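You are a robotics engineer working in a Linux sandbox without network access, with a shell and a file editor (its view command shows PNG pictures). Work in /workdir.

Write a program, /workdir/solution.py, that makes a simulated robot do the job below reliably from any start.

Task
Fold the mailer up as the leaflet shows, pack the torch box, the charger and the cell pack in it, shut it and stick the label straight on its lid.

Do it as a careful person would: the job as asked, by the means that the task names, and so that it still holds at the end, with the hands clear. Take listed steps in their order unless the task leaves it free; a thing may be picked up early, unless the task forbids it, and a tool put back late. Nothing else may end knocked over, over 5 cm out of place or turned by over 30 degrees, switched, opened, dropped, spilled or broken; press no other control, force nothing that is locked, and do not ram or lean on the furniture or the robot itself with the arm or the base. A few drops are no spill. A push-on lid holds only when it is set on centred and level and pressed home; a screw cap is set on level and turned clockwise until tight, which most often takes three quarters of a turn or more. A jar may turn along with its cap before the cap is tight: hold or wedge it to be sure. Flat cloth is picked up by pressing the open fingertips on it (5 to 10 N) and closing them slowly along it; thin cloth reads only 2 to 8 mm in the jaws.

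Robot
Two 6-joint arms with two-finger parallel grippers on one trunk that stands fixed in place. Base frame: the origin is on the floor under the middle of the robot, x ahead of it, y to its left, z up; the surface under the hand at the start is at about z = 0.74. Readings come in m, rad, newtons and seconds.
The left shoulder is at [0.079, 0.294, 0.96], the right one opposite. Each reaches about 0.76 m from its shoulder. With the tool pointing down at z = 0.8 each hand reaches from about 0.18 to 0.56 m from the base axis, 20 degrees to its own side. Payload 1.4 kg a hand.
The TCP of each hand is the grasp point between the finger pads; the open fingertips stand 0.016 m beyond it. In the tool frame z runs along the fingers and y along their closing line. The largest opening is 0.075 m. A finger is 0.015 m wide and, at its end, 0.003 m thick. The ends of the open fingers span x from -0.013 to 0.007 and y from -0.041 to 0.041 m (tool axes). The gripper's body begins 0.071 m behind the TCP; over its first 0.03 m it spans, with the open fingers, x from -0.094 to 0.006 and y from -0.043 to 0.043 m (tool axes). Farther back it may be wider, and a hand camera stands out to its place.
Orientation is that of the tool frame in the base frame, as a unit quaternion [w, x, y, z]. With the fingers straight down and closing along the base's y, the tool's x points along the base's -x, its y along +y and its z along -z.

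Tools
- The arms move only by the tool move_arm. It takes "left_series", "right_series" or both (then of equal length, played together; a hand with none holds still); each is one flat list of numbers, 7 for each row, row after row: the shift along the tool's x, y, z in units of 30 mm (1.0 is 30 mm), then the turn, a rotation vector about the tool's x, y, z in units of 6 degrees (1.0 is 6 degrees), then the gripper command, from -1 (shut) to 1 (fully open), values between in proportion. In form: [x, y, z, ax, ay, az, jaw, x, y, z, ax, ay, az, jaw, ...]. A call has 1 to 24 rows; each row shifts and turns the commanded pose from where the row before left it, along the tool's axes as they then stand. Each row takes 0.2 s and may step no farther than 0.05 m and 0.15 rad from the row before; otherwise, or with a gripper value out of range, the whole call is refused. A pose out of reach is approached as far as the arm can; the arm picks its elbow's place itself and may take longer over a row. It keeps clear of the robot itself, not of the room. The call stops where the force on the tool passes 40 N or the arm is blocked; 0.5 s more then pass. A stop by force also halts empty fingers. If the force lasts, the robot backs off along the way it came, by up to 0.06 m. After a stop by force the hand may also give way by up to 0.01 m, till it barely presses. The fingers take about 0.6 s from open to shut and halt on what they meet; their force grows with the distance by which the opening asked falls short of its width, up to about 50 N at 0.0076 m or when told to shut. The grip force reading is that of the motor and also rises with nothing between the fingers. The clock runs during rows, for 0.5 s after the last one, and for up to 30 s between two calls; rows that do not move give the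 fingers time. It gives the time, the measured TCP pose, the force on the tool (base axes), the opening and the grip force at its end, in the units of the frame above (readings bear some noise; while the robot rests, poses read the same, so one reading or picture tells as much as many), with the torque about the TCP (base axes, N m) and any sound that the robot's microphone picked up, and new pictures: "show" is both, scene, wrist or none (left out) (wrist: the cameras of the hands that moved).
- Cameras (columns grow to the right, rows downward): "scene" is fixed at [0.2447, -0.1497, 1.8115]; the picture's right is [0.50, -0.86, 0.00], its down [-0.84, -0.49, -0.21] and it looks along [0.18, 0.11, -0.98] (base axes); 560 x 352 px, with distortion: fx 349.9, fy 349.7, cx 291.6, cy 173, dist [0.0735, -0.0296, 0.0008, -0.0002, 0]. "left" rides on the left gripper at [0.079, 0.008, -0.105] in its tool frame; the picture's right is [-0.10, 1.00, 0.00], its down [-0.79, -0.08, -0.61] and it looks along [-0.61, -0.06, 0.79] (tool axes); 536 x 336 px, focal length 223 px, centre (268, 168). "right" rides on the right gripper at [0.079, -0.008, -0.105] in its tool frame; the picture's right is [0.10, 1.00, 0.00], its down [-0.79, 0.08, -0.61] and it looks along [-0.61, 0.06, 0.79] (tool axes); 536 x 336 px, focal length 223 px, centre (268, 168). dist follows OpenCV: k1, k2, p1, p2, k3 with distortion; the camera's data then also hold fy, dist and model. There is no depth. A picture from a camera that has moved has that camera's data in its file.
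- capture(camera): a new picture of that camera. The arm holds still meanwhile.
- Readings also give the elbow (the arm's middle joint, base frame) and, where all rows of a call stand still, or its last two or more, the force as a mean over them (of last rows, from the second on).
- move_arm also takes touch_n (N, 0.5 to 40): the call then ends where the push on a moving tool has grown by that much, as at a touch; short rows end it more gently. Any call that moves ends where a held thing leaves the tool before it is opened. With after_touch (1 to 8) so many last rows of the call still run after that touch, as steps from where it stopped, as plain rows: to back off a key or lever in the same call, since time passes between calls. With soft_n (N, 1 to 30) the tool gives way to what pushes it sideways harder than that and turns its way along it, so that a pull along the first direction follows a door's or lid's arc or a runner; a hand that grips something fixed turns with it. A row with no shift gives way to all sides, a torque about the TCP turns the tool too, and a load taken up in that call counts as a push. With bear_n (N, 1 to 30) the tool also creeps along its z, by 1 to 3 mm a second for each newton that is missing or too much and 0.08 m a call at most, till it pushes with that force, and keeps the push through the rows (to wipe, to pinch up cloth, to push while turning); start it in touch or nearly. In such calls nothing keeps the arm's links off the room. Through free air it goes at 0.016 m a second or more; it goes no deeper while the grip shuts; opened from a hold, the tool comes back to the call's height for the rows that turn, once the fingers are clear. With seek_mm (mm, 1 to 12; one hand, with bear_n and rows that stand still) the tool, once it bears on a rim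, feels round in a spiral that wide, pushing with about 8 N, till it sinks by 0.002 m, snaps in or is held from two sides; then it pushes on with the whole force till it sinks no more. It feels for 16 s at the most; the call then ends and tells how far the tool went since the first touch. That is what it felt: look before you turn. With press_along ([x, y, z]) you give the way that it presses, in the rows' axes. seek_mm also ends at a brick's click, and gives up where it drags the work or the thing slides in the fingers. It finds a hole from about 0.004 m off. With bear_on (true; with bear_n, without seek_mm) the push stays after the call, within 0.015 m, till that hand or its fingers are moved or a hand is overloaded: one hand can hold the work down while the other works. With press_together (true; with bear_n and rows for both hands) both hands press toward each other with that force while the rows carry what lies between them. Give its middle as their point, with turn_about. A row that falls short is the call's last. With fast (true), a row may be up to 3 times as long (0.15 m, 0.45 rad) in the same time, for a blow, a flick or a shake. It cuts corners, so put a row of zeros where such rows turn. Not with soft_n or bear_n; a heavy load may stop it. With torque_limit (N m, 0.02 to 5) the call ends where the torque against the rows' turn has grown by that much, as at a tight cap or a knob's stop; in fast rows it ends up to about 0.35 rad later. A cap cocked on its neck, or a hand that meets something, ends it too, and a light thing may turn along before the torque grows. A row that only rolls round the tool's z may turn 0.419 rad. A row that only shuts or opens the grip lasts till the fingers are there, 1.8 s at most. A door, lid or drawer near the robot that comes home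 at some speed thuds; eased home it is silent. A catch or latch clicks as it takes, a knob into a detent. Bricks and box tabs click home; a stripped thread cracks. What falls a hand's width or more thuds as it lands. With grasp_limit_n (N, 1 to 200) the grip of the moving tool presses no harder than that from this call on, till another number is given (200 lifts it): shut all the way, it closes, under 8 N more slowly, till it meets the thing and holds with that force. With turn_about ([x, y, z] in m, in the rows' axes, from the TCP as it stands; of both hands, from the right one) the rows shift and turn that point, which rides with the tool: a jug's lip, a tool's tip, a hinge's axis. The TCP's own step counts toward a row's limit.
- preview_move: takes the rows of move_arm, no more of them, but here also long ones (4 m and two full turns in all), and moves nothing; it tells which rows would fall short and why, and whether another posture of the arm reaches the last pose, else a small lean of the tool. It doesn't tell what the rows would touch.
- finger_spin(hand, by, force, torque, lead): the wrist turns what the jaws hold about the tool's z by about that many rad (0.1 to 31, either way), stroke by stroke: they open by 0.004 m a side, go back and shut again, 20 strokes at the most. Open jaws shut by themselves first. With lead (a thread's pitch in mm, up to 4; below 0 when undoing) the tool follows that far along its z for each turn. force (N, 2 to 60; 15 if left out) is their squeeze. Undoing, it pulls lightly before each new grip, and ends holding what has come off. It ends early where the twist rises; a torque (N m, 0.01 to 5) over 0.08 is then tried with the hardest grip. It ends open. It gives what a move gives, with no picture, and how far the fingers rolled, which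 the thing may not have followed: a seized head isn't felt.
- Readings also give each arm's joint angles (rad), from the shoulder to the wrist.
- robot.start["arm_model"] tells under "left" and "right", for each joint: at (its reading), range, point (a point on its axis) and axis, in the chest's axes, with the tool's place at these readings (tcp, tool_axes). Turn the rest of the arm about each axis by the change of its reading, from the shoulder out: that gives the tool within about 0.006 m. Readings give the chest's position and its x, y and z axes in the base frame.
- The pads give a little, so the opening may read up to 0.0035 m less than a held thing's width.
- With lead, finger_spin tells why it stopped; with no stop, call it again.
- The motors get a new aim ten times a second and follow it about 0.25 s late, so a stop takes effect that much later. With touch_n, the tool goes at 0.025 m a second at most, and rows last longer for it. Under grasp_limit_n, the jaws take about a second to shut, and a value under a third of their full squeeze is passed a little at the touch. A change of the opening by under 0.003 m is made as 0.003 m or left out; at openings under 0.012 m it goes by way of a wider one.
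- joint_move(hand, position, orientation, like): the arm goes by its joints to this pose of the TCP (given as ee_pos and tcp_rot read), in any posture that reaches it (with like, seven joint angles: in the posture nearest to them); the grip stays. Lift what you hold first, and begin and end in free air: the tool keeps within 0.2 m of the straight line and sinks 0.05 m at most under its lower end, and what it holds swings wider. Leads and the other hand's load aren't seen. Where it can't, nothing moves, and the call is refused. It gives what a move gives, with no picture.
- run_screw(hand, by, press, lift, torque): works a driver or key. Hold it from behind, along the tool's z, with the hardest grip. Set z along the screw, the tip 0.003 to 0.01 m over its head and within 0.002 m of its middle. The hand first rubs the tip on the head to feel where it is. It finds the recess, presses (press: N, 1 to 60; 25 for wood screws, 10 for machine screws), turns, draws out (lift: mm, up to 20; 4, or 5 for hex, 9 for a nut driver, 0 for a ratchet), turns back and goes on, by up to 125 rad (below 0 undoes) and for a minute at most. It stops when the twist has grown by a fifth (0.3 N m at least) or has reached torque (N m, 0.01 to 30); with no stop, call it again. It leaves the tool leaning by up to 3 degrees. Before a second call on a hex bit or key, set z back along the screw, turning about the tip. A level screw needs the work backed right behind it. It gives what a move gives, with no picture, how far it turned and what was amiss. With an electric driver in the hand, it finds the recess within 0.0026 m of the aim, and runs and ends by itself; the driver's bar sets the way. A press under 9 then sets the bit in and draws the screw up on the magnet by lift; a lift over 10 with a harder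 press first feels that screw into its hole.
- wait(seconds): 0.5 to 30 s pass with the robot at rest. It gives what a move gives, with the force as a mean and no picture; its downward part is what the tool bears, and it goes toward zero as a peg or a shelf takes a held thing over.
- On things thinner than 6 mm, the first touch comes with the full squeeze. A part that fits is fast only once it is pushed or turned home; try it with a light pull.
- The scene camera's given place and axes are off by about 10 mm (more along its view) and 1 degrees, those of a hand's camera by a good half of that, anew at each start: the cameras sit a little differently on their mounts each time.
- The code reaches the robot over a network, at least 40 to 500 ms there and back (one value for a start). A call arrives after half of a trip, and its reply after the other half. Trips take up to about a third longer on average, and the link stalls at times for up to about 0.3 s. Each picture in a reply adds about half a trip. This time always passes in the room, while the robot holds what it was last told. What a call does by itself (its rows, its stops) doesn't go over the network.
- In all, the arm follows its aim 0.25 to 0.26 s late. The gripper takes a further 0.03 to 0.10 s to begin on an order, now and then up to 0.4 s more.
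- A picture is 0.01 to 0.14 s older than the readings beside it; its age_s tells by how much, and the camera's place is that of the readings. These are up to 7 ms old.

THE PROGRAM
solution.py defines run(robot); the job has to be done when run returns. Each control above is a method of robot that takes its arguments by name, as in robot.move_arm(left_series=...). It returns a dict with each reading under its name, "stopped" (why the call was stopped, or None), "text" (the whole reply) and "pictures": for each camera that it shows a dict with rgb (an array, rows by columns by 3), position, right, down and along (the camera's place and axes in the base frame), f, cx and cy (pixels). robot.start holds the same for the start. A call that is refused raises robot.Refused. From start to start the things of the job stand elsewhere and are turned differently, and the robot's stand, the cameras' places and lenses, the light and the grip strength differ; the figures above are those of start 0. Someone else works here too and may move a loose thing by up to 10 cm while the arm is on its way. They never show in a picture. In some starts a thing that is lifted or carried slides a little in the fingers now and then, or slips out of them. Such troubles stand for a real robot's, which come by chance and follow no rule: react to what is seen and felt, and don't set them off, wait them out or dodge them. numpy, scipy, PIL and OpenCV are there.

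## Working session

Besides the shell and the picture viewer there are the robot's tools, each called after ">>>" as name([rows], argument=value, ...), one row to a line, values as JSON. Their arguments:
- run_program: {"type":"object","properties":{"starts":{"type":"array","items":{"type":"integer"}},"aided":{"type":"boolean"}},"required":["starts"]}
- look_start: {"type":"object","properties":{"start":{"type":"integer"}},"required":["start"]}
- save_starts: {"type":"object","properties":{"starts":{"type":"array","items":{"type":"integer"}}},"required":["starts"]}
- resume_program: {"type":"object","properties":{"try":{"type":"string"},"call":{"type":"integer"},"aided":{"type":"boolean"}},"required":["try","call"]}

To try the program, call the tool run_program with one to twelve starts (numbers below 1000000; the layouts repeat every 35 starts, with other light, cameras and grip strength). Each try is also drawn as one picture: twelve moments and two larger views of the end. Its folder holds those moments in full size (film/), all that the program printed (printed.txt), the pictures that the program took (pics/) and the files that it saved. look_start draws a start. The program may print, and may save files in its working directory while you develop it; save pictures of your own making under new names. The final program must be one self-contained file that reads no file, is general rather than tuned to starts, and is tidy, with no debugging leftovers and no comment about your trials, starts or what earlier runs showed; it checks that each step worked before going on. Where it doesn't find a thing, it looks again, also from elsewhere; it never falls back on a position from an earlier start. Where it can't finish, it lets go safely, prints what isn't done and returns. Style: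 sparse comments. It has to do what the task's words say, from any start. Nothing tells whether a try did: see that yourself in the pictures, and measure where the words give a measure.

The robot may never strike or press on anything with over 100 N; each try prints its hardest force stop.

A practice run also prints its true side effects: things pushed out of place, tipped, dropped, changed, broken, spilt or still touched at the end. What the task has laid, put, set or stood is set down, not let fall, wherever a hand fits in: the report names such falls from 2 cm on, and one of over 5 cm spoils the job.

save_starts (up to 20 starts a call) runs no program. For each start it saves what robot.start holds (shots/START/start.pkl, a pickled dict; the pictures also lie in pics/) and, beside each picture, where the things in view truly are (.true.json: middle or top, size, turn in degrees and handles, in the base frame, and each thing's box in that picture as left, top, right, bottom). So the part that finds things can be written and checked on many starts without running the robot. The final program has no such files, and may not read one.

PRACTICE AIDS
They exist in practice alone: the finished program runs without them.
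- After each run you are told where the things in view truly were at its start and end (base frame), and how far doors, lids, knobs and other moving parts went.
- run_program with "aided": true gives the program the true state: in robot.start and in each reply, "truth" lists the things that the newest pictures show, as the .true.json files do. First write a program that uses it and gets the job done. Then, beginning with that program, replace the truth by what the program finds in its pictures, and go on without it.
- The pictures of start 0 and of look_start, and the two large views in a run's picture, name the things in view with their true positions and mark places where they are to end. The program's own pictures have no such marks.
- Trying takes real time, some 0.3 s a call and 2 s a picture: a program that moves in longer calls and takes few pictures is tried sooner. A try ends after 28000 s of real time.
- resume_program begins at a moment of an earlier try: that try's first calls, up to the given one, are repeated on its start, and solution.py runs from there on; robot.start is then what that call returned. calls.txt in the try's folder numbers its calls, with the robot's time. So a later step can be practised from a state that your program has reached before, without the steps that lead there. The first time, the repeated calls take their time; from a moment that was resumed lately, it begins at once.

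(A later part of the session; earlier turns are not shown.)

>>> run_program(starts=[22,57,92,18,53,23,13,30,16,8], aided=true)

```text
start 22: the program ran to its end; ended at 52 s after 27 calls; force stops 0; side effects: sp label is still touched; picture: runs/119_start22/film.png
truly, at the start (base frame, m): mailer middle [0.443, 0.151, 0.741], turned -86.0 degrees; torch box middle [0.313, 0.396, 0.753], turned 9.0 degrees; mailer inside top [0.447, 0.151, 0.743], turned -86.0 degrees; charger middle [0.406, 0.528, 0.751], turned 101.0 degrees; cell pack middle [0.351, -0.099, 0.752], turned -84.0 degrees; label middle [0.591, -0.223, 0.815], turned -88.0 degrees; mailer left front ear middle [0.344, 0.267, 0.741], turned to -0.0 degrees (shut 90.0, open 0.0); mailer left wall top middle [0.433, 0.315, 0.741], turned to 0.0 degrees (shut 90.0, open 0.0); mailer left outer wall middle [0.435, 0.281, 0.741], turned to 0.0 degrees (shut 90.0, open 0.0); mailer left inner wall middle [0.431, 0.35, 0.741], turned to 0.0 degrees (shut 90.0, open 0.0); mailer left back ear middle [0.527, 0.279, 0.741], turned to 0.0 degrees (shut 90.0, open 0.0); mailer front wall middle [0.35, 0.145, 0.741], turned to 0.0 degrees (shut 90.0, open 0.0); mailer back wall middle [0.536, 0.157, 0.741], turned to -0.0 degrees (shut 90.0, open 0.0); mailer left lid wing middle [0.621, 0.272, 0.741], turned to 0.0 degrees (shut 90.0, open 0.0); mailer right front ear middle [0.359, 0.023, 0.741], turned to -0.0 degrees (shut 90.0, open 0.0); mailer lid middle [0.627, 0.162, 0.741], turned to -0.0 degrees (shut 90.0, open 0.0)
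truly, at the end (base frame, m): mailer middle [0.443, 0.151, 0.741], turned -86.0 degrees; torch box middle [0.313, 0.396, 0.753], turned 9.0 degrees; mailer inside top [0.447, 0.151, 0.743], turned -86.0 degrees; charger middle [0.406, 0.528, 0.751], turned 101.0 degrees; cell pack middle [0.351, -0.099, 0.752], turned -84.0 degrees; label middle [0.577, -0.226, 0.896], turned -89.0 degrees; label feeder middle [0.627, -0.222, 0.777], turned -88.0 degrees; mailer left front ear middle [0.344, 0.267, 0.741], turned to -0.0 degrees (shut 90.0, open 0.0); mailer left inner wall middle [0.431, 0.35, 0.741], turned to 0.0 degrees (shut 90.0, open 0.0); mailer left wall top middle [0.433, 0.315, 0.741], turned to 0.0 degrees (shut 90.0, open 0.0); mailer left outer wall middle [0.435, 0.281, 0.741], turned to 0.0 degrees (shut 90.0, open 0.0); mailer right inner wall middle [0.455, -0.048, 0.741], turned to 0.0 degrees (shut 90.0, open 0.0); mailer right wall top middle [0.453, -0.014, 0.741], turned to 0.0 degrees (shut 90.0, open 0.0); mailer front wall middle [0.35, 0.145, 0.741], turned to 0.0 degrees (shut 90.0, open 0.0); mailer left back ear middle [0.527, 0.279, 0.741], turned to 0.0 degrees (shut 90.0, open 0.0); mailer right back ear middle [0.542, 0.034, 0.741], turned to 0.0 degrees (shut 90.0, open 0.0)
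truly, parts that move: mailer left front ear turns from 90 (shut) to 0 (open) degrees: -0 at the start, -0 to -0 on the way, -0 at the end; mailer left wall top turns from 90 (shut) to 0 (open) degrees: 0 at the start, 0 to 0 on the way, 0 at the end; mailer left outer wall turns from 90 (shut) to 0 (open) degrees: 0 at the start, 0 to 0 on the way, 0 at the end; mailer left inner wall turns from 90 (shut) to 0 (open) degrees: 0 at the start, 0 to 0 on the way, 0 at the end; mailer left back ear turns from 90 (shut) to 0 (open) degrees: 0 at the start, 0 to 0 on the way, 0 at the end; mailer front wall turns from 90 (shut) to 0 (open) degrees: 0 at the start, 0 to 0 on the way, 0 at the end; mailer back wall turns from 90 (shut) to 0 (open) degrees: -0 at the start, -0 to -0 on the way, -0 at the end; mailer left lid wing turns from 90 (shut) to 0 (open) degrees: 0 at the start, 0 to 0 on the way, 0 at the end

start 57: the program ran to its end; ended at 163 s after 81 calls; force stops 0; side effects: sp label is still touched; picture: runs/119_start57/film.png
truly, at the start (base frame, m): mailer middle [0.443, 0.151, 0.741], turned -87.0 degrees; torch box middle [0.314, 0.396, 0.753], turned 9.0 degrees; mailer inside top [0.447, 0.151, 0.743], turned -87.0 degrees; charger middle [0.406, 0.528, 0.751], turned 101.0 degrees; cell pack middle [0.351, -0.099, 0.752], turned -84.0 degrees; label middle [0.591, -0.224, 0.815], turned -88.0 degrees; mailer left front ear middle [0.344, 0.267, 0.741], turned to -0.0 degrees (shut 90.0, open 0.0); mailer right front ear middle [0.359, 0.023, 0.741], turned to -0.0 degrees (shut 90.0, open 0.0); mailer front wall middle [0.35, 0.145, 0.741], turned to 0.0 degrees (shut 90.0, open 0.0); mailer left outer wall middle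 [0.435, 0.281, 0.741], turned to 0.0 degrees (shut 90.0, open 0.0); mailer left wall top middle [0.433, 0.315, 0.741], turned to 0.0 degrees (shut 90.0, open 0.0); mailer left inner wall middle [0.431, 0.35, 0.741], turned to 0.0 degrees (shut 90.0, open 0.0); mailer right outer wall middle [0.451, 0.021, 0.741], turned to 0.0 degrees (shut 90.0, open 0.0); mailer right wall top middle [0.453, -0.014, 0.741], turned to 0.0 degrees (shut 90.0, open 0.0); mailer right inner wall middle [0.455, -0.048, 0.741], turned to 0.0 degrees (shut 90.0, open 0.0); mailer left back ear middle [0.527, 0.279, 0.741], turned to 0.0 degrees (shut 90.0, open 0.0)
truly, at the end (base frame, m): mailer middle [0.443, 0.151, 0.741], turned -87.0 degrees; torch box middle [0.314, 0.396, 0.753], turned 9.0 degrees; mailer inside top [0.447, 0.151, 0.743], turned -87.0 degrees; charger middle [0.406, 0.528, 0.751], turned 101.0 degrees; cell pack middle [0.351, -0.099, 0.752], turned -84.0 degrees; label middle [0.57, -0.227, 0.892], turned -90.0 degrees; label feeder middle [0.627, -0.222, 0.777], turned -88.0 degrees; mailer left front ear middle [0.344, 0.267, 0.741], turned to -0.0 degrees (shut 90.0, open 0.0); mailer left inner wall middle [0.431, 0.35, 0.741], turned to 0.0 degrees (shut 90.0, open 0.0); mailer left wall top middle [0.433, 0.315, 0.741], turned to 0.0 degrees (shut 90.0, open 0.0); mailer left outer wall middle [0.435, 0.281, 0.741], turned to 0.0 degrees (shut 90.0, open 0.0); mailer right inner wall middle [0.455, -0.048, 0.741], turned to 0.0 degrees (shut 90.0, open 0.0); mailer right wall top middle [0.453, -0.014, 0.741], turned to 0.0 degrees (shut 90.0, open 0.0); mailer front wall middle [0.35, 0.145, 0.741], turned to 0.0 degrees (shut 90.0, open 0.0); mailer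 right back ear middle [0.542, 0.034, 0.741], turned to 0.0 degrees (shut 90.0, open 0.0); mailer left back ear middle [0.527, 0.279, 0.741], turned to 0.0 degrees (shut 90.0, open 0.0)
truly, parts that move: mailer left front ear turns from 90 (shut) to 0 (open) degrees: -0 at the start, -0 to -0 on the way, -0 at the end; mailer right front ear turns from 90 (shut) to 0 (open) degrees: -0 at the start, -0 to -0 on the way, -0 at the end; mailer front wall turns from 90 (shut) to 0 (open) degrees: 0 at the start, 0 to 0 on the way, 0 at the end; mailer left outer wall turns from 90 (shut) to 0 (open) degrees: 0 at the start, 0 to 0 on the way, 0 at the end; mailer left wall top turns from 90 (shut) to 0 (open) degrees: 0 at the start, 0 to 0 on the way, 0 at the end; mailer left inner wall turns from 90 (shut) to 0 (open) degrees: 0 at the start, 0 to 0 on the way, 0 at the end; mailer right outer wall turns from 90 (shut) to 0 (open) degrees: 0 at the start, 0 to 0 on the way, 0 at the end; mailer right wall top turns from 90 (shut) to 0 (open) degrees: 0 at the start, 0 to 0 on the way, 0 at the end

start 92: the program ran to its end; ended at 183 s after 81 calls; force stops 0; side effects: sp label is still touched; picture: runs/119_start92/film.png
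truly, at the start (base frame, m): mailer middle [0.443, 0.151, 0.741], turned -87.0 degrees; torch box middle [0.314, 0.396, 0.753], turned 9.0 degrees; mailer inside top [0.447, 0.151, 0.743], turned -87.0 degrees; charger middle [0.406, 0.528, 0.751], turned 101.0 degrees; cell pack middle [0.351, -0.099, 0.752], turned -84.0 degrees; label middle [0.591, -0.224, 0.815], turned -88.0 degrees; mailer left front ear middle [0.344, 0.267, 0.741], turned to -0.0 degrees (shut 90.0, open 0.0); mailer left wall top middle [0.433, 0.315, 0.741], turned to 0.0 degrees (shut 90.0, open 0.0); mailer left inner wall middle [0.431, 0.35, 0.741], turned to 0.0 degrees (shut 90.0, open 0.0); mailer left outer wall middle [0.435, 0.281, 0.741], turned to 0.0 degrees (shut 90.0, open 0.0); mailer front wall middle [0.35, 0.145, 0.741], turned to 0.0 degrees (shut 90.0, open 0.0); mailer left back ear middle [0.527, 0.279, 0.741], turned to 0.0 degrees (shut 90.0, open 0.0); mailer back wall middle [0.536, 0.157, 0.741], turned to -0.0 degrees (shut 90.0, open 0.0); mailer right front ear middle [0.359, 0.023, 0.741], turned to -0.0 degrees (shut 90.0, open 0.0); mailer left lid wing middle [0.621, 0.272, 0.741], turned to 0.0 degrees (shut 90.0, open 0.0); label feeder middle [0.627, -0.222, 0.777], turned -88.0 degrees
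truly, at the end (base frame, m): mailer middle [0.443, 0.151, 0.741], turned -87.0 degrees; torch box middle [0.314, 0.396, 0.753], turned 9.0 degrees; mailer inside top [0.447, 0.151, 0.743], turned -87.0 degrees; charger middle [0.406, 0.528, 0.751], turned 101.0 degrees; cell pack middle [0.351, -0.099, 0.752], turned -84.0 degrees; label middle [0.576, -0.222, 0.891], turned -91.0 degrees; label feeder middle [0.627, -0.222, 0.777], turned -88.0 degrees; mailer left front ear middle [0.344, 0.267, 0.741], turned to -0.0 degrees (shut 90.0, open 0.0); mailer left inner wall middle [0.431, 0.35, 0.741], turned to 0.0 degrees (shut 90.0, open 0.0); mailer left wall top middle [0.433, 0.315, 0.741], turned to 0.0 degrees (shut 90.0, open 0.0); mailer left outer wall middle [0.435, 0.281, 0.741], turned to 0.0 degrees (shut 90.0, open 0.0); mailer right inner wall middle [0.455, -0.048, 0.741], turned to 0.0 degrees (shut 90.0, open 0.0); mailer right wall top middle [0.453, -0.014, 0.741], turned to 0.0 degrees (shut 90.0, open 0.0); mailer front wall middle [0.35, 0.145, 0.741], turned to 0.0 degrees (shut 90.0, open 0.0); mailer right back ear middle [0.542, 0.034, 0.741], turned to 0.0 degrees (shut 90.0, open 0.0); mailer left back ear middle [0.527, 0.279, 0.741], turned to 0.0 degrees (shut 90.0, open 0.0)
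truly, parts that move: mailer left front ear turns from 90 (shut) to 0 (open) degrees: -0 at the start, -0 to -0 on the way, -0 at the end; mailer left wall top turns from 90 (shut) to 0 (open) degrees: 0 at the start, 0 to 0 on the way, 0 at the end; mailer left inner wall turns from 90 (shut) to 0 (open) degrees: 0 at the start, 0 to 0 on the way, 0 at the end; mailer left outer wall turns from 90 (shut) to 0 (open) degrees: 0 at the start, 0 to 0 on the way, 0 at the end; mailer front wall turns from 90 (shut) to 0 (open) degrees: 0 at the start, 0 to 0 on the way, 0 at the end; mailer left back ear turns from 90 (shut) to 0 (open) degrees: 0 at the start, 0 to 0 on the way, 0 at the end; mailer back wall turns from 90 (shut) to 0 (open) degrees: -0 at the start, -0 to -0 on the way, -0 at the end; mailer right front ear turns from 90 (shut) to 0 (open) degrees: -0 at the start, -0 to -0 on the way, -0 at the end

start 18: the program ran to its end; ended at 60 s after 32 calls; force stops 0; side effects: sp label is still touched; picture: runs/119_start18/film.png
truly, at the start (base frame, m): mailer middle [0.443, 0.072, 0.741], turned -90.0 degrees; torch box middle [0.426, 0.403, 0.753], turned 162.0 degrees; mailer inside top [0.447, 0.072, 0.743], turned -90.0 degrees; charger middle [0.6, 0.338, 0.751], turned -118.0 degrees; cell pack middle [0.365, -0.263, 0.752], turned 63.0 degrees; label middle [0.65, -0.271, 0.815], turned -91.0 degrees; mailer right front ear middle [0.35, -0.05, 0.741], turned to -0.0 degrees (shut 90.0, open 0.0); mailer right wall top middle [0.441, -0.093, 0.741], turned to 0.0 degrees (shut 90.0, open 0.0); mailer right outer wall middle [0.442, -0.058, 0.741], turned to 0.0 degrees (shut 90.0, open 0.0); mailer front wall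 middle [0.35, 0.072, 0.741], turned to 0.0 degrees (shut 90.0, open 0.0); mailer right inner wall middle [0.441, -0.127, 0.741], turned to 0.0 degrees (shut 90.0, open 0.0); black lead middle [0.424, 0.595, 0.743]; mailer right back ear middle [0.533, -0.051, 0.741], turned to 0.0 degrees (shut 90.0, open 0.0); mailer left front ear middle [0.352, 0.195, 0.741], turned to -0.0 degrees (shut 90.0, open 0.0); mailer left inner wall middle [0.444, 0.271, 0.741], turned to 0.0 degrees (shut 90.0, open 0.0); mailer back wall middle [0.536, 0.071, 0.741], turned to -0.0 degrees (shut 90.0, open 0.0)
truly, at the end (base frame, m): mailer middle [0.443, 0.072, 0.741], turned -90.0 degrees; torch box middle [0.426, 0.403, 0.753], turned 162.0 degrees; mailer inside top [0.447, 0.072, 0.743], turned -90.0 degrees; charger middle [0.6, 0.338, 0.751], turned -118.0 degrees; cell pack middle [0.365, -0.263, 0.752], turned 63.0 degrees; label middle [0.626, -0.276, 0.891], turned -93.0 degrees; label feeder middle [0.686, -0.271, 0.777], turned -91.0 degrees; mailer left inner wall middle [0.444, 0.271, 0.741], turned to 0.0 degrees (shut 90.0, open 0.0); mailer left front ear middle [0.352, 0.195, 0.741], turned to -0.0 degrees (shut 90.0, open 0.0); mailer left wall top middle [0.444, 0.237, 0.741], turned to 0.0 degrees (shut 90.0, open 0.0); mailer right lid wing middle [0.627, -0.04, 0.741], turned to 0.0 degrees (shut 90.0, open 0.0); mailer right inner wall middle [0.441, -0.127, 0.741], turned to 0.0 degrees (shut 90.0, open 0.0); mailer right back ear middle [0.533, -0.051, 0.741], turned to 0.0 degrees (shut 90.0, open 0.0); mailer left outer wall middle [0.444, 0.202, 0.741], turned to 0.0 degrees (shut 90.0, open 0.0); mailer right wall top middle [0.441, -0.093, 0.741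], turned to 0.0 degrees (shut 90.0, open 0.0); mailer right outer wall middle [0.442, -0.058, 0.741], turned to 0.0 degrees (shut 90.0, open 0.0)
truly, parts that move: mailer right front ear turns from 90 (shut) to 0 (open) degrees: -0 at the start, -0 to -0 on the way, -0 at the end; mailer right wall top turns from 90 (shut) to 0 (open) degrees: 0 at the start, 0 to 0 on the way, 0 at the end; mailer right outer wall turns from 90 (shut) to 0 (open) degrees: 0 at the start, 0 to 0 on the way, 0 at the end; mailer front wall turns from 90 (shut) to 0 (open) degrees: 0 at the start, 0 to 0 on the way, 0 at the end; mailer right inner wall turns from 90 (shut) to 0 (open) degrees: 0 at the start, 0 to 0 on the way, 0 at the end; mailer right back ear turns from 90 (shut) to 0 (open) degrees: 0 at the start, 0 to 0 on the way, 0 at the end; mailer left front ear turns from 90 (shut) to 0 (open) degrees: -0 at the start, -0 to -0 on the way, -0 at the end; mailer left inner wall turns from 90 (shut) to 0 (open) degrees: 0 at the start, 0 to 0 on the way, 0 at the end

start 53: the program ran to its end; ended at 174 s after 89 calls; force stops 0; side effects: sp label is still touched; picture: runs/119_start53/film.png
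truly, at the start (base frame, m): mailer middle [0.443, 0.072, 0.741], turned -90.0 degrees; torch box middle [0.426, 0.403, 0.753], turned 162.0 degrees; mailer inside top [0.447, 0.072, 0.743], turned -90.0 degrees; charger middle [0.6, 0.338, 0.751], turned -118.0 degrees; cell pack middle [0.365, -0.263, 0.752], turned 63.0 degrees; label middle [0.65, -0.271, 0.815], turned -91.0 degrees; mailer right front ear middle [0.35, -0.05, 0.741], turned to -0.0 degrees (shut 90.0, open 0.0); mailer right wall top middle [0.441, -0.093, 0.741], turned to 0.0 degrees (shut 90.0, open 0.0); mailer right outer wall middle [0.442, -0.058, 0.741], turned to 0.0 degrees (shut 90.0, open 0.0); mailer right inner wall middle [0.441, -0.127, 0.741], turned to 0.0 degrees (shut 90.0, open 0.0); mailer front wall middle [0.35, 0.072, 0.741], turned to 0.0 degrees (shut 90.0, open 0.0); mailer left front ear middle [0.352, 0.195, 0.741], turned to -0.0 degrees (shut 90.0, open 0.0); mailer right back ear middle [0.533, -0.051, 0.741], turned to 0.0 degrees (shut 90.0, open 0.0); mailer left outer wall middle [0.444, 0.202, 0.741], turned to 0.0 degrees (shut 90.0, open 0.0); mailer left wall top middle [0.444, 0.237, 0.741], turned to 0.0 degrees (shut 90.0, open 0.0); mailer left inner wall middle [0.444, 0.271, 0.741], turned to 0.0 degrees (shut 90.0, open 0.0)
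truly, at the end (base frame, m): mailer middle [0.443, 0.072, 0.741], turned -90.0 degrees; torch box middle [0.426, 0.403, 0.753], turned 162.0 degrees; mailer inside top [0.447, 0.072, 0.743], turned -90.0 degrees; charger middle [0.6, 0.338, 0.751], turned -118.0 degrees; cell pack middle [0.365, -0.263, 0.752], turned 63.0 degrees; label middle [0.627, -0.272, 0.89], turned -93.0 degrees; label feeder middle [0.686, -0.271, 0.777], turned -91.0 degrees; mailer left inner wall middle [0.444, 0.271, 0.741], turned to 0.0 degrees (shut 90.0, open 0.0); mailer left front ear middle [0.352, 0.195, 0.741], turned to -0.0 degrees (shut 90.0, open 0.0); mailer left wall top middle [0.444, 0.237, 0.741], turned to 0.0 degrees (shut 90.0, open 0.0); mailer right lid wing middle [0.627, -0.04, 0.741], turned to 0.0 degrees (shut 90.0, open 0.0); mailer right back ear middle [0.533, -0.051, 0.741], turned to 0.0 degrees (shut 90.0, open 0.0); mailer right inner wall middle [0.441, -0.127, 0.741], turned to 0.0 degrees (shut 90.0, open 0.0); mailer left outer wall middle [0.444, 0.202, 0.741], turned to 0.0 degrees (shut 90.0, open 0.0); mailer right wall top middle [0.441, -0.093, 0.741], turned to 0.0 degrees (shut 90.0, open 0.0); mailer right outer wall middle [0.442, -0.058, 0.741], turned to 0.0 degrees (shut 90.0, open 0.0)
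truly, parts that move: mailer right front ear turns from 90 (shut) to 0 (open) degrees: -0 at the start, -0 to -0 on the way, -0 at the end; mailer right wall top turns from 90 (shut) to 0 (open) degrees: 0 at the start, 0 to 0 on the way, 0 at the end; mailer right outer wall turns from 90 (shut) to 0 (open) degrees: 0 at the start, 0 to 0 on the way, 0 at the end; mailer right inner wall turns from 90 (shut) to 0 (open) degrees: 0 at the start, 0 to 0 on the way, 0 at the end; mailer front wall turns from 90 (shut) to 0 (open) degrees: 0 at the start, 0 to 0 on the way, 0 at the end; mailer left front ear turns from 90 (shut) to 0 (open) degrees: -0 at the start, -0 to -0 on the way, -0 at the end; mailer right back ear turns from 90 (shut) to 0 (open) degrees: 0 at the start, 0 to 0 on the way, 0 at the end; mailer left outer wall turns from 90 (shut) to 0 (open) degrees: 0 at the start, 0 to 0 on the way, 0 at the end

start 23: the program ran to its end; ended at 53 s after 26 calls; force stops 0; side effects: sp label is still touched; picture: runs/119_start23/film.png
truly, at the start (base frame, m): mailer middle [0.4, 0.0, 0.741], turned -78.0 degrees; torch box middle [0.366, 0.321, 0.753], turned 62.0 degrees; mailer inside top [0.404, 0.0, 0.743], turned -78.0 degrees; charger middle [0.657, 0.221, 0.751], turned 20.0 degrees; cell pack middle [0.41, -0.389, 0.752], turned 132.0 degrees; label middle [0.56, -0.304, 0.815], turned -121.0 degrees; mailer right front ear middle [0.335, -0.139, 0.741], turned to -0.0 degrees (shut 90.0, open 0.0); mailer left front ear middle [0.286, 0.101, 0.741], turned to -0.0 degrees (shut 90.0, open 0.0); mailer left outer wall middle [0.374, 0.127, 0.741], turned to 0.0 degrees (shut 90.0, open 0.0); mailer left wall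 top middle [0.367, 0.161, 0.741], turned to 0.0 degrees (shut 90.0, open 0.0); mailer front wall middle [0.309, -0.019, 0.741], turned to 0.0 degrees (shut 90.0, open 0.0); mailer left inner wall middle [0.36, 0.195, 0.741], turned to 0.0 degrees (shut 90.0, open 0.0); mailer right outer wall middle [0.426, -0.128, 0.741], turned to 0.0 degrees (shut 90.0, open 0.0); mailer right wall top middle [0.433, -0.162, 0.741], turned to 0.0 degrees (shut 90.0, open 0.0); mailer left back ear middle [0.465, 0.138, 0.741], turned to 0.0 degrees (shut 90.0, open 0.0); mailer right inner wall middle [0.44, -0.196, 0.741], turned to 0.0 degrees (shut 90.0, open 0.0)
truly, at the end (base frame, m): mailer middle [0.4, 0.0, 0.741], turned -78.0 degrees; torch box middle [0.366, 0.321, 0.753], turned 62.0 degrees; mailer inside top [0.404, 0.0, 0.743], turned -78.0 degrees; charger middle [0.657, 0.221, 0.751], turned 20.0 degrees; label middle [0.544, -0.296, 0.886], turned -122.0 degrees; label feeder middle [0.59, -0.322, 0.777], turned -121.0 degrees; mailer right inner wall middle [0.44, -0.196, 0.741], turned to 0.0 degrees (shut 90.0, open 0.0); mailer right wall top middle [0.433, -0.162, 0.741], turned to 0.0 degrees (shut 90.0, open 0.0); mailer right back ear middle [0.514, -0.102, 0.741], turned to 0.0 degrees (shut 90.0, open 0.0); mailer left inner wall middle [0.36, 0.195, 0.741], turned to 0.0 degrees (shut 90.0, open 0.0); black lead middle [0.424, 0.495, 0.743]; mailer right outer wall middle [0.426, -0.128, 0.741], turned to 0.0 degrees (shut 90.0, open 0.0); mailer right lid wing middle [0.604, -0.072, 0.741], turned to 0.0 degrees (shut 90.0, open 0.0); mailer left wall top middle [0.367, 0.161, 0.741], turned to 0.0 degrees (shut 90.0, open 0.0); mailer left outer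 wall middle [0.374, 0.127, 0.741], turned to 0.0 degrees (shut 90.0, open 0.0); black plug middle [0.536, 0.467, 0.746], turned -90.0 degrees
truly, parts that move: mailer right front ear turns from 90 (shut) to 0 (open) degrees: -0 at the start, -0 to -0 on the way, -0 at the end; mailer left front ear turns from 90 (shut) to 0 (open) degrees: -0 at the start, -0 to -0 on the way, -0 at the end; mailer left outer wall turns from 90 (shut) to 0 (open) degrees: 0 at the start, 0 to 0 on the way, 0 at the end; mailer left wall top turns from 90 (shut) to 0 (open) degrees: 0 at the start, 0 to 0 on the way, 0 at the end; mailer front wall turns from 90 (shut) to 0 (open) degrees: 0 at the start, 0 to 0 on the way, 0 at the end; mailer left inner wall turns from 90 (shut) to 0 (open) degrees: 0 at the start, 0 to 0 on the way, 0 at the end; mailer right outer wall turns from 90 (shut) to 0 (open) degrees: 0 at the start, 0 to 0 on the way, 0 at the end; mailer right wall top turns from 90 (shut) to 0 (open) degrees: 0 at the start, 0 to 0 on the way, 0 at the end

start 13: the program ran to its end; ended at 55 s after 29 calls; force stops 0; side effects: sp label is still touched; picture: runs/119_start13/film.png
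truly, at the start (base frame, m): mailer middle [0.369, -0.047, 0.741], turned -113.0 degrees; torch box middle [0.593, 0.089, 0.753], turned 47.0 degrees; mailer inside top [0.373, -0.049, 0.743], turned -113.0 degrees; charger middle [0.482, 0.303, 0.751], turned 114.0 degrees; cell pack middle [0.375, -0.295, 0.752], turned -172.0 degrees; label middle [0.622, -0.339, 0.815], turned -105.0 degrees; mailer left front ear middle [0.334, 0.101, 0.741], turned to -0.0 degrees (shut 90.0, open 0.0); mailer left outer wall middle [0.421, 0.072, 0.741], turned to 0.0 degrees (shut 90.0, open 0.0); mailer front wall middle [0.284, -0.01, 0.741], turned to 0.0 degrees (shut 90.0, open 0.0); mailer left wall top middle [0.435, 0.104, 0.741], turned to 0.0 degrees (shut 90.0, open 0.0); mailer left inner wall middle [0.449, 0.135, 0.741], turned to 0.0 degrees (shut 90.0, open 0.0); mailer left back ear middle [0.502, 0.028, 0.741], turned to 0.0 degrees (shut 90.0, open 0.0); mailer back wall middle [0.455, -0.085, 0.741], turned to -0.0 degrees (shut 90.0, open 0.0); mailer right front ear middle [0.237, -0.123, 0.741], turned to -0.0 degrees (shut 90.0, open 0.0); mailer right outer wall middle [0.318, -0.167, 0.741], turned to 0.0 degrees (shut 90.0, open 0.0); mailer left lid wing middle [0.583, -0.02, 0.741], turned to 0.0 degrees (shut 90.0, open 0.0)
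truly, at the end (base frame, m): mailer middle [0.369, -0.047, 0.741], turned -113.0 degrees; torch box middle [0.593, 0.089, 0.753], turned 47.0 degrees; mailer inside top [0.373, -0.049, 0.743], turned -113.0 degrees; charger middle [0.482, 0.303, 0.751], turned 114.0 degrees; cell pack middle [0.375, -0.295, 0.752], turned -172.0 degrees; label middle [0.607, -0.34, 0.901], turned -108.0 degrees; label feeder middle [0.656, -0.348, 0.777], turned -105.0 degrees; mailer right lid wing middle [0.495, -0.223, 0.741], turned to 0.0 degrees (shut 90.0, open 0.0); mailer tuck flap middle [0.619, -0.156, 0.741], turned to -0.0 degrees (shut 90.0, open 0.0); mailer lid middle [0.539, -0.121, 0.741], turned to -0.0 degrees (shut 90.0, open 0.0); black lead middle [0.374, 0.545, 0.743]; mailer right back ear middle [0.405, -0.196, 0.741], turned to 0.0 degrees (shut 90.0, open 0.0); black plug middle [0.486, 0.517, 0.746], turned -90.0 degrees; mailer left front ear middle [0.334, 0.101, 0.741], turned to -0.0 degrees (shut 90.0, open 0.0); mailer left inner wall middle [0.449, 0.135, 0.741], turned to 0.0 degrees (shut 90.0, open 0.0); mailer back wall middle [0.455, -0.085, 0.741], turned to -0.0 degrees (shut 90.0, open 0.0)
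truly, parts that move: mailer left front ear turns from 90 (shut) to 0 (open) degrees: -0 at the start, -0 to -0 on the way, -0 at the end; mailer left outer wall turns from 90 (shut) to 0 (open) degrees: 0 at the start, 0 to 0 on the way, 0 at the end; mailer front wall turns from 90 (shut) to 0 (open) degrees: 0 at the start, 0 to 0 on the way, 0 at the end; mailer left wall top turns from 90 (shut) to 0 (open) degrees: 0 at the start, 0 to 0 on the way, 0 at the end; mailer left inner wall turns from 90 (shut) to 0 (open) degrees: 0 at the start, 0 to 0 on the way, 0 at the end; mailer left back ear turns from 90 (shut) to 0 (open) degrees: 0 at the start, 0 to 0 on the way, 0 at the end; mailer back wall turns from 90 (shut) to 0 (open) degrees: -0 at the start, -0 to -0 on the way, -0 at the end; mailer right front ear turns from 90 (shut) to 0 (open) degrees: -0 at the start, -0 to -0 on the way, -0 at the end

start 30: the program ran to its end; ended at 65 s after 30 calls; force stops 0; side effects: sp label is still touched; picture: runs/119_start30/film.png
truly, at the start (base frame, m): mailer middle [0.409, 0.148, 0.741], turned -97.0 degrees; torch box middle [0.331, 0.424, 0.753], turned -79.0 degrees; mailer inside top [0.413, 0.148, 0.743], turned -97.0 degrees; charger middle [0.572, 0.35, 0.751], turned 95.0 degrees; cell pack middle [0.336, -0.206, 0.752], turned 104.0 degrees; label middle [0.587, -0.102, 0.815], turned -101.0 degrees; mailer left front ear middle [0.332, 0.28, 0.741], turned to -0.0 degrees (shut 90.0, open 0.0); mailer left outer wall middle [0.424, 0.277, 0.741], turned to 0.0 degrees (shut 90.0, open 0.0); mailer right front ear middle [0.304, 0.037, 0.741], turned to -0.0 degrees (shut 90.0, open 0.0); mailer left wall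 top middle [0.428, 0.312, 0.741], turned to 0.0 degrees (shut 90.0, open 0.0); mailer front wall middle [0.317, 0.159, 0.741], turned to 0.0 degrees (shut 90.0, open 0.0); mailer left inner wall middle [0.432, 0.346, 0.741], turned to 0.0 degrees (shut 90.0, open 0.0); mailer right inner wall middle [0.386, -0.05, 0.741], turned to 0.0 degrees (shut 90.0, open 0.0); mailer right wall top middle [0.39, -0.016, 0.741], turned to 0.0 degrees (shut 90.0, open 0.0); mailer right outer wall middle [0.394, 0.019, 0.741], turned to 0.0 degrees (shut 90.0, open 0.0); mailer left back ear middle [0.514, 0.259, 0.741], turned to 0.0 degrees (shut 90.0, open 0.0)
truly, at the end (base frame, m): mailer middle [0.409, 0.148, 0.741], turned -97.0 degrees; torch box middle [0.331, 0.424, 0.753], turned -79.0 degrees; mailer inside top [0.413, 0.148, 0.743], turned -97.0 degrees; charger middle [0.572, 0.35, 0.751], turned 95.0 degrees; cell pack middle [0.336, -0.206, 0.752], turned 104.0 degrees; label middle [0.571, -0.094, 0.888], turned -104.0 degrees; label feeder middle [0.622, -0.109, 0.777], turned -102.0 degrees; mailer right lid wing middle [0.581, 0.017, 0.741], turned to 0.0 degrees (shut 90.0, open 0.0); mailer left front ear middle [0.332, 0.28, 0.741], turned to -0.0 degrees (shut 90.0, open 0.0); mailer right back ear middle [0.486, 0.016, 0.741], turned to 0.0 degrees (shut 90.0, open 0.0); mailer left inner wall middle [0.432, 0.346, 0.741], turned to 0.0 degrees (shut 90.0, open 0.0); mailer left wall top middle [0.428, 0.312, 0.741], turned to 0.0 degrees (shut 90.0, open 0.0); mailer left outer wall middle [0.424, 0.277, 0.741], turned to 0.0 degrees (shut 90.0, open 0.0); mailer right inner wall middle [0.386, -0.05, 0.741], turned to 0.0 degrees (shut 90.0, open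 0.0); mailer right wall top middle [0.39, -0.016, 0.741], turned to 0.0 degrees (shut 90.0, open 0.0); mailer right outer wall middle [0.394, 0.019, 0.741], turned to 0.0 degrees (shut 90.0, open 0.0)
truly, parts that move: mailer left front ear turns from 90 (shut) to 0 (open) degrees: -0 at the start, -0 to -0 on the way, -0 at the end; mailer left outer wall turns from 90 (shut) to 0 (open) degrees: 0 at the start, 0 to 0 on the way, 0 at the end; mailer right front ear turns from 90 (shut) to 0 (open) degrees: -0 at the start, -0 to -0 on the way, -0 at the end; mailer left wall top turns from 90 (shut) to 0 (open) degrees: 0 at the start, 0 to 0 on the way, 0 at the end; mailer front wall turns from 90 (shut) to 0 (open) degrees: 0 at the start, 0 to 0 on the way, 0 at the end; mailer left inner wall turns from 90 (shut) to 0 (open) degrees: 0 at the start, 0 to 0 on the way, 0 at the end; mailer right inner wall turns from 90 (shut) to 0 (open) degrees: 0 at the start, 0 to 0 on the way, 0 at the end; mailer right wall top turns from 90 (shut) to 0 (open) degrees: 0 at the start, 0 to 0 on the way, 0 at the end

start 16: the program ran to its end; ended at 57 s after 26 calls; force stops 0; side effects: sp label is still touched; picture: runs/119_start16/film.png
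truly, at the start (base frame, m): mailer middle [0.432, -0.056, 0.741], turned -93.0 degrees; torch box middle [0.324, 0.273, 0.753], turned -104.0 degrees; mailer inside top [0.436, -0.057, 0.743], turned -93.0 degrees; charger middle [0.564, 0.192, 0.751], turned -156.0 degrees; cell pack middle [0.305, -0.296, 0.752], turned 119.0 degrees; label middle [0.512, -0.317, 0.815], turned -92.0 degrees; mailer right front ear middle [0.333, -0.173, 0.741], turned to -0.0 degrees (shut 90.0, open 0.0); mailer right wall top middle [0.422, -0.221, 0.741], turned to 0.0 degrees (shut 90.0, open 0.0); mailer right outer wall middle [0.424, -0.186, 0.741], turned to 0.0 degrees (shut 90.0, open 0.0); mailer right inner wall middle [0.42, -0.255, 0.741], turned to 0.0 degrees (shut 90.0, open 0.0); mailer left front ear middle [0.348, 0.071, 0.741], turned to -0.0 degrees (shut 90.0, open 0.0); mailer front wall middle [0.339, -0.051, 0.741], turned to 0.0 degrees (shut 90.0, open 0.0); mailer left wall top middle [0.442, 0.108, 0.741], turned to 0.0 degrees (shut 90.0, open 0.0); mailer left outer wall middle [0.44, 0.074, 0.741], turned to 0.0 degrees (shut 90.0, open 0.0); mailer right back ear middle [0.516, -0.184, 0.741], turned to 0.0 degrees (shut 90.0, open 0.0); mailer left inner wall middle [0.444, 0.143, 0.741], turned to 0.0 degrees (shut 90.0, open 0.0)
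truly, at the end (base frame, m): mailer middle [0.432, -0.056, 0.741], turned -93.0 degrees; torch box middle [0.324, 0.273, 0.753], turned -104.0 degrees; mailer inside top [0.436, -0.057, 0.743], turned -93.0 degrees; charger middle [0.564, 0.192, 0.751], turned -156.0 degrees; cell pack middle [0.305, -0.296, 0.752], turned 119.0 degrees; label middle [0.502, -0.32, 0.894], turned -91.0 degrees; label feeder middle [0.548, -0.318, 0.777], turned -92.0 degrees; mailer right inner wall middle [0.42, -0.255, 0.741], turned to 0.0 degrees (shut 90.0, open 0.0); mailer right wall top middle [0.422, -0.221, 0.741], turned to 0.0 degrees (shut 90.0, open 0.0); mailer right back ear middle [0.516, -0.184, 0.741], turned to 0.0 degrees (shut 90.0, open 0.0); mailer right outer wall middle [0.424, -0.186, 0.741], turned to 0.0 degrees (shut 90.0, open 0.0); black lead middle [0.374, 0.495, 0.743]; mailer right lid wing middle [0.611, -0.177, 0.741], turned to 0.0 degrees (shut 90.0, open 0.0); black plug middle [0.486, 0.467, 0.746], turned -90.0 degrees; mailer right front ear middle [0.333, -0.173, 0.741], turned to -0.0 degrees (shut 90.0, open 0.0); mailer back wall middle [0.525, -0.062, 0.741], turned to -0.0 degrees (shut 90.0, open 0.0)
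truly, parts that move: mailer right front ear turns from 90 (shut) to 0 (open) degrees: -0 at the start, -0 to -0 on the way, -0 at the end; mailer right wall top turns from 90 (shut) to 0 (open) degrees: 0 at the start, 0 to 0 on the way, 0 at the end; mailer right outer wall turns from 90 (shut) to 0 (open) degrees: 0 at the start, 0 to 0 on the way, 0 at the end; mailer right inner wall turns from 90 (shut) to 0 (open) degrees: 0 at the start, 0 to 0 on the way, 0 at the end; mailer left front ear turns from 90 (shut) to 0 (open) degrees: -0 at the start, -0 to -0 on the way, -0 at the end; mailer front wall turns from 90 (shut) to 0 (open) degrees: 0 at the start, 0 to 0 on the way, 0 at the end; mailer left wall top turns from 90 (shut) to 0 (open) degrees: 0 at the start, 0 to 0 on the way, 0 at the end; mailer left outer wall turns from 90 (shut) to 0 (open) degrees: 0 at the start, 0 to 0 on the way, 0 at the end

start 8: the program ran to its end; ended at 57 s after 27 calls; force stops 0; side effects: sp label is still touched; picture: runs/119_start8/film.png
truly, at the start (base frame, m): mailer middle [0.306, 0.085, 0.741], turned -89.0 degrees; torch box middle [0.36, 0.394, 0.753], turned -136.0 degrees; mailer inside top [0.31, 0.085, 0.743], turned -89.0 degrees; charger middle [0.475, 0.293, 0.751], turned -142.0 degrees; cell pack middle [0.406, -0.118, 0.752], turned 115.0 degrees; label middle [0.318, -0.386, 0.815], turned -84.0 degrees; mailer right wall top middle [0.309, -0.079, 0.741], turned to 0.0 degrees (shut 90.0, open 0.0); mailer right outer wall middle [0.308, -0.045, 0.741], turned to 0.0 degrees (shut 90.0, open 0.0); mailer right inner wall middle [0.309, -0.114, 0.741], turned to 0.0 degrees (shut 90.0, open 0.0); mailer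 left back ear middle [0.395, 0.209, 0.741], turned to 0.0 degrees (shut 90.0, open 0.0); mailer left outer wall middle [0.303, 0.215, 0.741], turned to 0.0 degrees (shut 90.0, open 0.0); mailer left wall top middle [0.303, 0.25, 0.741], turned to 0.0 degrees (shut 90.0, open 0.0); mailer left inner wall middle [0.302, 0.284, 0.741], turned to 0.0 degrees (shut 90.0, open 0.0); mailer right back ear middle [0.4, -0.035, 0.741], turned to 0.0 degrees (shut 90.0, open 0.0); mailer right front ear middle [0.216, -0.039, 0.741], turned to -0.0 degrees (shut 90.0, open 0.0); mailer left lid wing middle [0.489, 0.199, 0.741], turned to 0.0 degrees (shut 90.0, open 0.0)
truly, at the end (base frame, m): mailer middle [0.306, 0.085, 0.741], turned -89.0 degrees; torch box middle [0.36, 0.394, 0.753], turned -136.0 degrees; mailer inside top [0.31, 0.085, 0.743], turned -89.0 degrees; charger middle [0.475, 0.293, 0.751], turned -142.0 degrees; cell pack middle [0.406, -0.118, 0.752], turned 115.0 degrees; label middle [0.303, -0.391, 0.893], turned -83.0 degrees; label feeder middle [0.353, -0.382, 0.777], turned -84.0 degrees; mailer left inner wall middle [0.302, 0.284, 0.741], turned to 0.0 degrees (shut 90.0, open 0.0); mailer left wall top middle [0.303, 0.25, 0.741], turned to 0.0 degrees (shut 90.0, open 0.0); mailer left outer wall middle [0.303, 0.215, 0.741], turned to 0.0 degrees (shut 90.0, open 0.0); mailer left back ear middle [0.395, 0.209, 0.741], turned to 0.0 degrees (shut 90.0, open 0.0); black lead middle [0.324, 0.545, 0.743]; mailer left front ear middle [0.212, 0.206, 0.741], turned to -0.0 degrees (shut 90.0, open 0.0); black plug middle [0.436, 0.517, 0.746], turned -90.0 degrees; black plug middle [0.436, 0.573, 0.746], turned -90.0 degrees; mailer left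 lid wing middle [0.489, 0.199, 0.741], turned to 0.0 degrees (shut 90.0, open 0.0)
truly, parts that move: mailer right wall top turns from 90 (shut) to 0 (open) degrees: 0 at the start, 0 to 0 on the way, 0 at the end; mailer right outer wall turns from 90 (shut) to 0 (open) degrees: 0 at the start, 0 to 0 on the way, 0 at the end; mailer right inner wall turns from 90 (shut) to 0 (open) degrees: 0 at the start, 0 to 0 on the way, 0 at the end; mailer left back ear turns from 90 (shut) to 0 (open) degrees: 0 at the start, 0 to 0 on the way, 0 at the end; mailer left outer wall turns from 90 (shut) to 0 (open) degrees: 0 at the start, 0 to 0 on the way, 0 at the end; mailer left wall top turns from 90 (shut) to 0 (open) degrees: 0 at the start, 0 to 0 on the way, 0 at the end; mailer left inner wall turns from 90 (shut) to 0 (open) degrees: 0 at the start, 0 to 0 on the way, 0 at the end; mailer right back ear turns from 90 (shut) to 0 (open) degrees: 0 at the start, 0 to 0 on the way, 0 at the end
```

```bash
cd /workdir; for d in runs/119_*; do echo "== $d"; grep -E "^#[0-9]+ (label|hover feeder|under|gripped|peel|END)|stopped|ENDED" $d/log.txt | sed 's/ | .*//' | cut -c1-170; done
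```

```text
== runs/119_start13
#13 label (-1, 10) 35 72 0.02596
#17 hover feeder (635 -347 -105) off -4 4 1
#21 under [-32.3 -22.5 1] [-30 -21.1 1.11] tool [42 -10 26] at [0 -0 0] t0 top 1 fd [0.656, -0.348, 0.777]
#24 gripped [-32 -20.7 13.9] [-30.7 -21.7 14.8] [-30 -20.9 14.9] tool [42 -17 14] at [3 1 15] t0 top 31 fd [0.656, -0.348, 0.777]
#25 peel 0.014 0.002658 [-31.5 -18.7 17.5] [0.2 0.8 0.6] tool [41 -15 15] at [2 1 17] t7 top 35 fd [0.656, -0.348, 0.777]
#26 peel 0.02 0.01312 [-32.1 -2.17 27.9] [2.2 0.5 1] tool [43 -13 20] at [3 17 22] t18 top 44 fd [0.656, -0.348, 0.777]
#29 END tool [45 7 37] at [5 -14 86] t76 top 134 fd [0.656, -0.348, 0.777]
== runs/119_start16
#13 label (-1, 10) 35 88 0.033
#16 hover feeder (521 -333 -94) off -2 5 0
#18 under [-30.9 -21.1 3.77] [-30 -21.1 1.11] tool [38 -7 26] at [0 0 0] t0 top 1 fd [0.548, -0.318, 0.777]
#21 gripped [-31.1 -19.8 17.2] [-30 -16.5 15.7] [-30 -16.5 15.7] tool [36 -16 12] at [0 0 16] t0 top 32 fd [0.548, -0.318, 0.777]
#22 peel 0.014 0.01242 [-31.1 -5.38 28.1] [2.5 0.3 0.3] tool [36 -16 18] at [-1 15 21] t15 top 41 fd [0.548, -0.318, 0.777]
#23 peel 0.02 0.01586 [-29 -12.1 31.6] [-0.8 0.1 0] tool [36 -15 21] at [1 6 21] t18 top 42 fd [0.548, -0.318, 0.777]
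#26 END tool [43 -0 46] at [3 -10 79] t88 top 127 fd [0.548, -0.318, 0.777]
== runs/119_start18
#16 label (-1, 20) 35 72 0.009602
#19 hover feeder (676 -263 -90) off -10 6 1
#22 under [-30.7 -21 3.29] [-30 -21.1 1.11] tool [42 -6 18] at [0 -0 0] t0 top 1 fd [0.686, -0.271, 0.777]
#25 gripped [-29.2 -21.4 14.2] [-25.9 -18.8 17.4] [-30 -20.9 14.9] tool [37 -16 8] at [0 -0 15] t0 top 31 fd [0.686, -0.271, 0.777]
#26 peel 0.014 0.002069 [-28.9 -20.3 19.5] [-0.4 0.3 0.1] tool [37 -15 11] at [-1 1 17] t6 top 35 fd [0.686, -0.271, 0.777]
#27 peel 0.02 0.006372 [-28.6 -20.5 23.8] [0.2 -0.4 0.3] tool [38 -15 13] at [-0 1 19] t14 top 39 fd [0.686, -0.271, 0.777]
#28 peel 0.029 0.01378 [-27.4 -20.8 31.2] [-1.6 -0.1 -1.3] tool [39 -14 17] at [1 1 23] t28 top 46 fd [0.686, -0.271, 0.777]
#29 peel 0.038 0.02902 [-27.5 -12.9 46.5] [-0.4 -0.4 -0.1] tool [44 -8 23] at [3 6 30] t33 top 61 fd [0.686, -0.271, 0.777]
#32 END tool [49 7 32] at [5 -24 76] t77 top 125 fd [0.686, -0.271, 0.777]
== runs/119_start22
#13 label (-1, 30) 35 80 0.02728
#17 hover feeder (620 -217 -88) off -2 4 0
#19 under [-31.5 -23.6 -1.21] [-30 -21.1 1.11] tool [39 -12 12] at [0 0 0] t0 top 1 fd [0.627, -0.222, 0.777]
#22 gripped [-30.9 -18.6 18.1] [-30 -18.7 15.5] [-30 -18.7 15.5] tool [34 -15 4] at [0 1 16] t0 top 32 fd [0.627, -0.222, 0.777]
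#23 peel 0.014 0.01092 [-30.4 -17.5 26.4] [-2.3 0.3 0.9] tool [36 -13 8] at [1 1 19] t13 top 39 fd [0.627, -0.222, 0.777]
#24 peel 0.02 0.01616 [-30.9 1.88 31.6] [1.3 0 -0.3] tool [38 -13 10] at [1 21 21] t17 top 43 fd [0.627, -0.222, 0.777]
#27 END tool [50 6 29] at [3 -14 81] t82 top 129 fd [0.627, -0.222, 0.777]
== runs/119_start23
#13 label (-1, 30) 35 88 0.0308
#16 hover feeder (593 -311 -121) off -4 3 0
#18 under [-29.1 -21.8 0.717] [-30 -21.1 1.11] tool [40 -12 15] at [0 0 0] t0 top 1 fd [0.59, -0.322, 0.777]
#21 gripped [-31.5 -15.5 19.3] [-30 -16.5 15.7] [-30 -16.5 15.7] tool [41 -18 -1] at [6 4 16] t0 top 32 fd [0.59, -0.322, 0.777]
#22 peel 0.014 0.006761 [-28.8 -12.8 22.5] [1.7 0.6 0.5] tool [40 -16 2] at [7 4 17] t0 top 33 fd [0.59, -0.322, 0.777]
#23 peel 0.02 0.01616 [-30.9 5.13 31.9] [2.6 -1.2 0.4] tool [45 -16 6] at [7 22 21] t15 top 42 fd [0.59, -0.322, 0.777]
#26 END tool [53 3 31] at [1 -18 71] t89 top 119 fd [0.59, -0.322, 0.777]
== runs/119_start30
#13 label (-1, 20) 35 72 0.02486
#16 hover feeder (612 -92 -100) off 1 -1 -1
#19 under [-29.4 -21.7 1.68] [-30 -21.1 1.11] tool [45 -17 30] at [0 0 0] t0 top 1 fd [0.622, -0.109, 0.777]
#22 gripped [-29.9 -15.5 21.8] [-31.5 -19 16.8] [-30 -20.9 14.9] tool [44 -24 17] at [3 2 16] t0 top 33 fd [0.622, -0.109, 0.777]
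#23 peel 0.014 0.008042 [-28.7 -13.6 24.9] [-2.6 -1.6 -0.6] tool [42 -22 18] at [3 2 17] t0 top 35 fd [0.622, -0.109, 0.777]
#24 peel 0.02 0.01289 [-28.1 -11.9 29.7] [-2.6 0.5 0.2] tool [42 -20 19] at [3 2 19] t8 top 39 fd [0.622, -0.109, 0.777]
#25 peel 0.029 0.01897 [-27.1 -11.7 35.8] [-3.4 -0.6 -1] tool [43 -19 22] at [4 2 22] t18 top 44 fd [0.622, -0.109, 0.777]
#26 peel 0.038 0.02302 [-25.9 -12.3 39.8] [-2.1 -1.6 -0.9] tool [43 -18 25] at [4 1 24] t25 top 48 fd [0.622, -0.109, 0.777]
#27 peel 0.048 0.03334 [-25.9 -11.1 50.2] [-0.4 1.1 0.8] tool [46 -18 30] at [6 3 29] t25 top 57 fd [0.622, -0.109, 0.777]
#30 END tool [50 2 48] at [-5 -17 73] t77 top 125 fd [0.622, -0.109, 0.777]
== runs/119_start53
#72 label (-1, 20) 35 72 0.008877
#76 hover feeder (675 -270 -91) off -3 5 1
#79 under [-31.1 -20.3 2.93] [-30 -21.1 1.11] tool [40 -7 19] at [0 0 0] t0 top 1 fd [0.686, -0.271, 0.777]
#82 gripped [-30.2 -19.9 15.9] [-29.1 -18.9 17] [-30 -20.9 14.9] tool [36 -16 11] at [-0 1 15] t0 top 31 fd [0.686, -0.271, 0.777]
#83 peel 0.014 0.001597 [-31 -18.6 18.6] [0.2 -0.1 -1.6] tool [36 -15 12] at [-1 1 16] t3 top 33 fd [0.686, -0.271, 0.777]
#84 peel 0.02 0.008888 [-30.7 -17.7 25.9] [2.3 0.2 0.8] tool [37 -14 14] at [-0 1 19] t13 top 39 fd [0.686, -0.271, 0.777]
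#85 peel 0.029 0.01983 [-31.5 -10.9 36.8] [1.2 -0.2 0] tool [40 -12 19] at [-0 9 25] t22 top 49 fd [0.686, -0.271, 0.777]
#86 peel 0.038 0.02663 [-31.4 -12.1 43.6] [0.4 -0.2 -1.3] tool [42 -11 23] at [-0 8 28] t28 top 56 fd [0.686, -0.271, 0.777]
#89 END tool [47 7 35] at [1 -23 75] t77 top 122 fd [0.686, -0.271, 0.777]
== runs/119_start57
#67 label (-1, 30) 35 80 0.02728
#70 hover feeder (622 -213 -87) off -2 -2 -0
#73 under [-31.9 -22.3 2.79] [-30 -21.1 1.11] tool [42 -11 18] at [-0 0 0] t0 top 1 fd [0.627, -0.222, 0.777]
#76 gripped [-30.6 -21.2 17.9] [-30.1 -15.5 18.8] [-30 -18.7 15.5] tool [32 -24 6] at [-1 1 16] t0 top 32 fd [0.627, -0.222, 0.777]
#77 peel 0.014 0.003221 [-31.1 -19.7 22] [0.2 -0.1 -0.1] tool [32 -22 7] at [-2 1 18] t8 top 36 fd [0.627, -0.222, 0.777]
#78 peel 0.02 0.0132 [-32.2 0.886 32] [1.7 0.9 -0.3] tool [35 -21 13] at [-3 22 22] t18 top 45 fd [0.627, -0.222, 0.777]
#81 END tool [50 -4 28] at [2 -21 77] t82 top 129 fd [0.627, -0.222, 0.777]
== runs/119_start8
#13 label (1, -10) 72 88 0.022
#16 hover feeder (339 -384 -84) off -0 -1 0
#19 under [29.6 -7.06 -6.3] [30 -6.15 -11.3] tool [33 10 17] at [0 0 1] t0 top 2 fd [0.353, -0.382, 0.777]
#22 gripped [26.9 -18 13.3] [29 -17.6 13.5] [30 -16.5 15.7] tool [32 20 19] at [-2 0 16] t0 top 32 fd [0.353, -0.382, 0.777]
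#23 peel 0.014 0.01273 [25 -16.6 26.2] [-2.1 1.7 -0.9] tool [30 18 25] at [-3 0 22] t20 top 44 fd [0.353, -0.382, 0.777]
#24 peel 0.02 0.01948 [29.3 4.58 32.9] [0.2 0.6 -0.6] tool [29 19 29] at [1 23 25] t22 top 50 fd [0.353, -0.382, 0.777]
#27 END tool [21 3 53] at [3 -15 78] t88 top 127 fd [0.353, -0.382, 0.777]
== runs/119_start92
#66 label (-1, 30) 35 80 0.02728
#69 hover feeder (622 -214 -87) off -2 -2 -1
#73 under [-29.5 -19.6 -1.51] [-30 -21.1 1.11] tool [46 -17 16] at [0 0 0] t0 top 1 fd [0.627, -0.222, 0.777]
#76 gripped [-27.5 -16.8 18.6] [-28.2 -16.4 15] [-30 -18.7 15.5] tool [36 -24 5] at [-1 1 17] t0 top 34 fd [0.627, -0.222, 0.777]
#77 peel 0.014 0.008086 [-29.6 -6.89 23.1] [1.9 0.7 1.4] tool [36 -23 6] at [-3 9 19] t5 top 38 fd [0.627, -0.222, 0.777]
#78 peel 0.02 0.01442 [-28.5 2.05 29.4] [-0.6 -0.5 -0.4] tool [38 -23 9] at [-1 19 22] t13 top 43 fd [0.627, -0.222, 0.777]
#81 END tool [53 -3 34] at [-3 -15 76] t82 top 129 fd [0.627, -0.222, 0.777]
```

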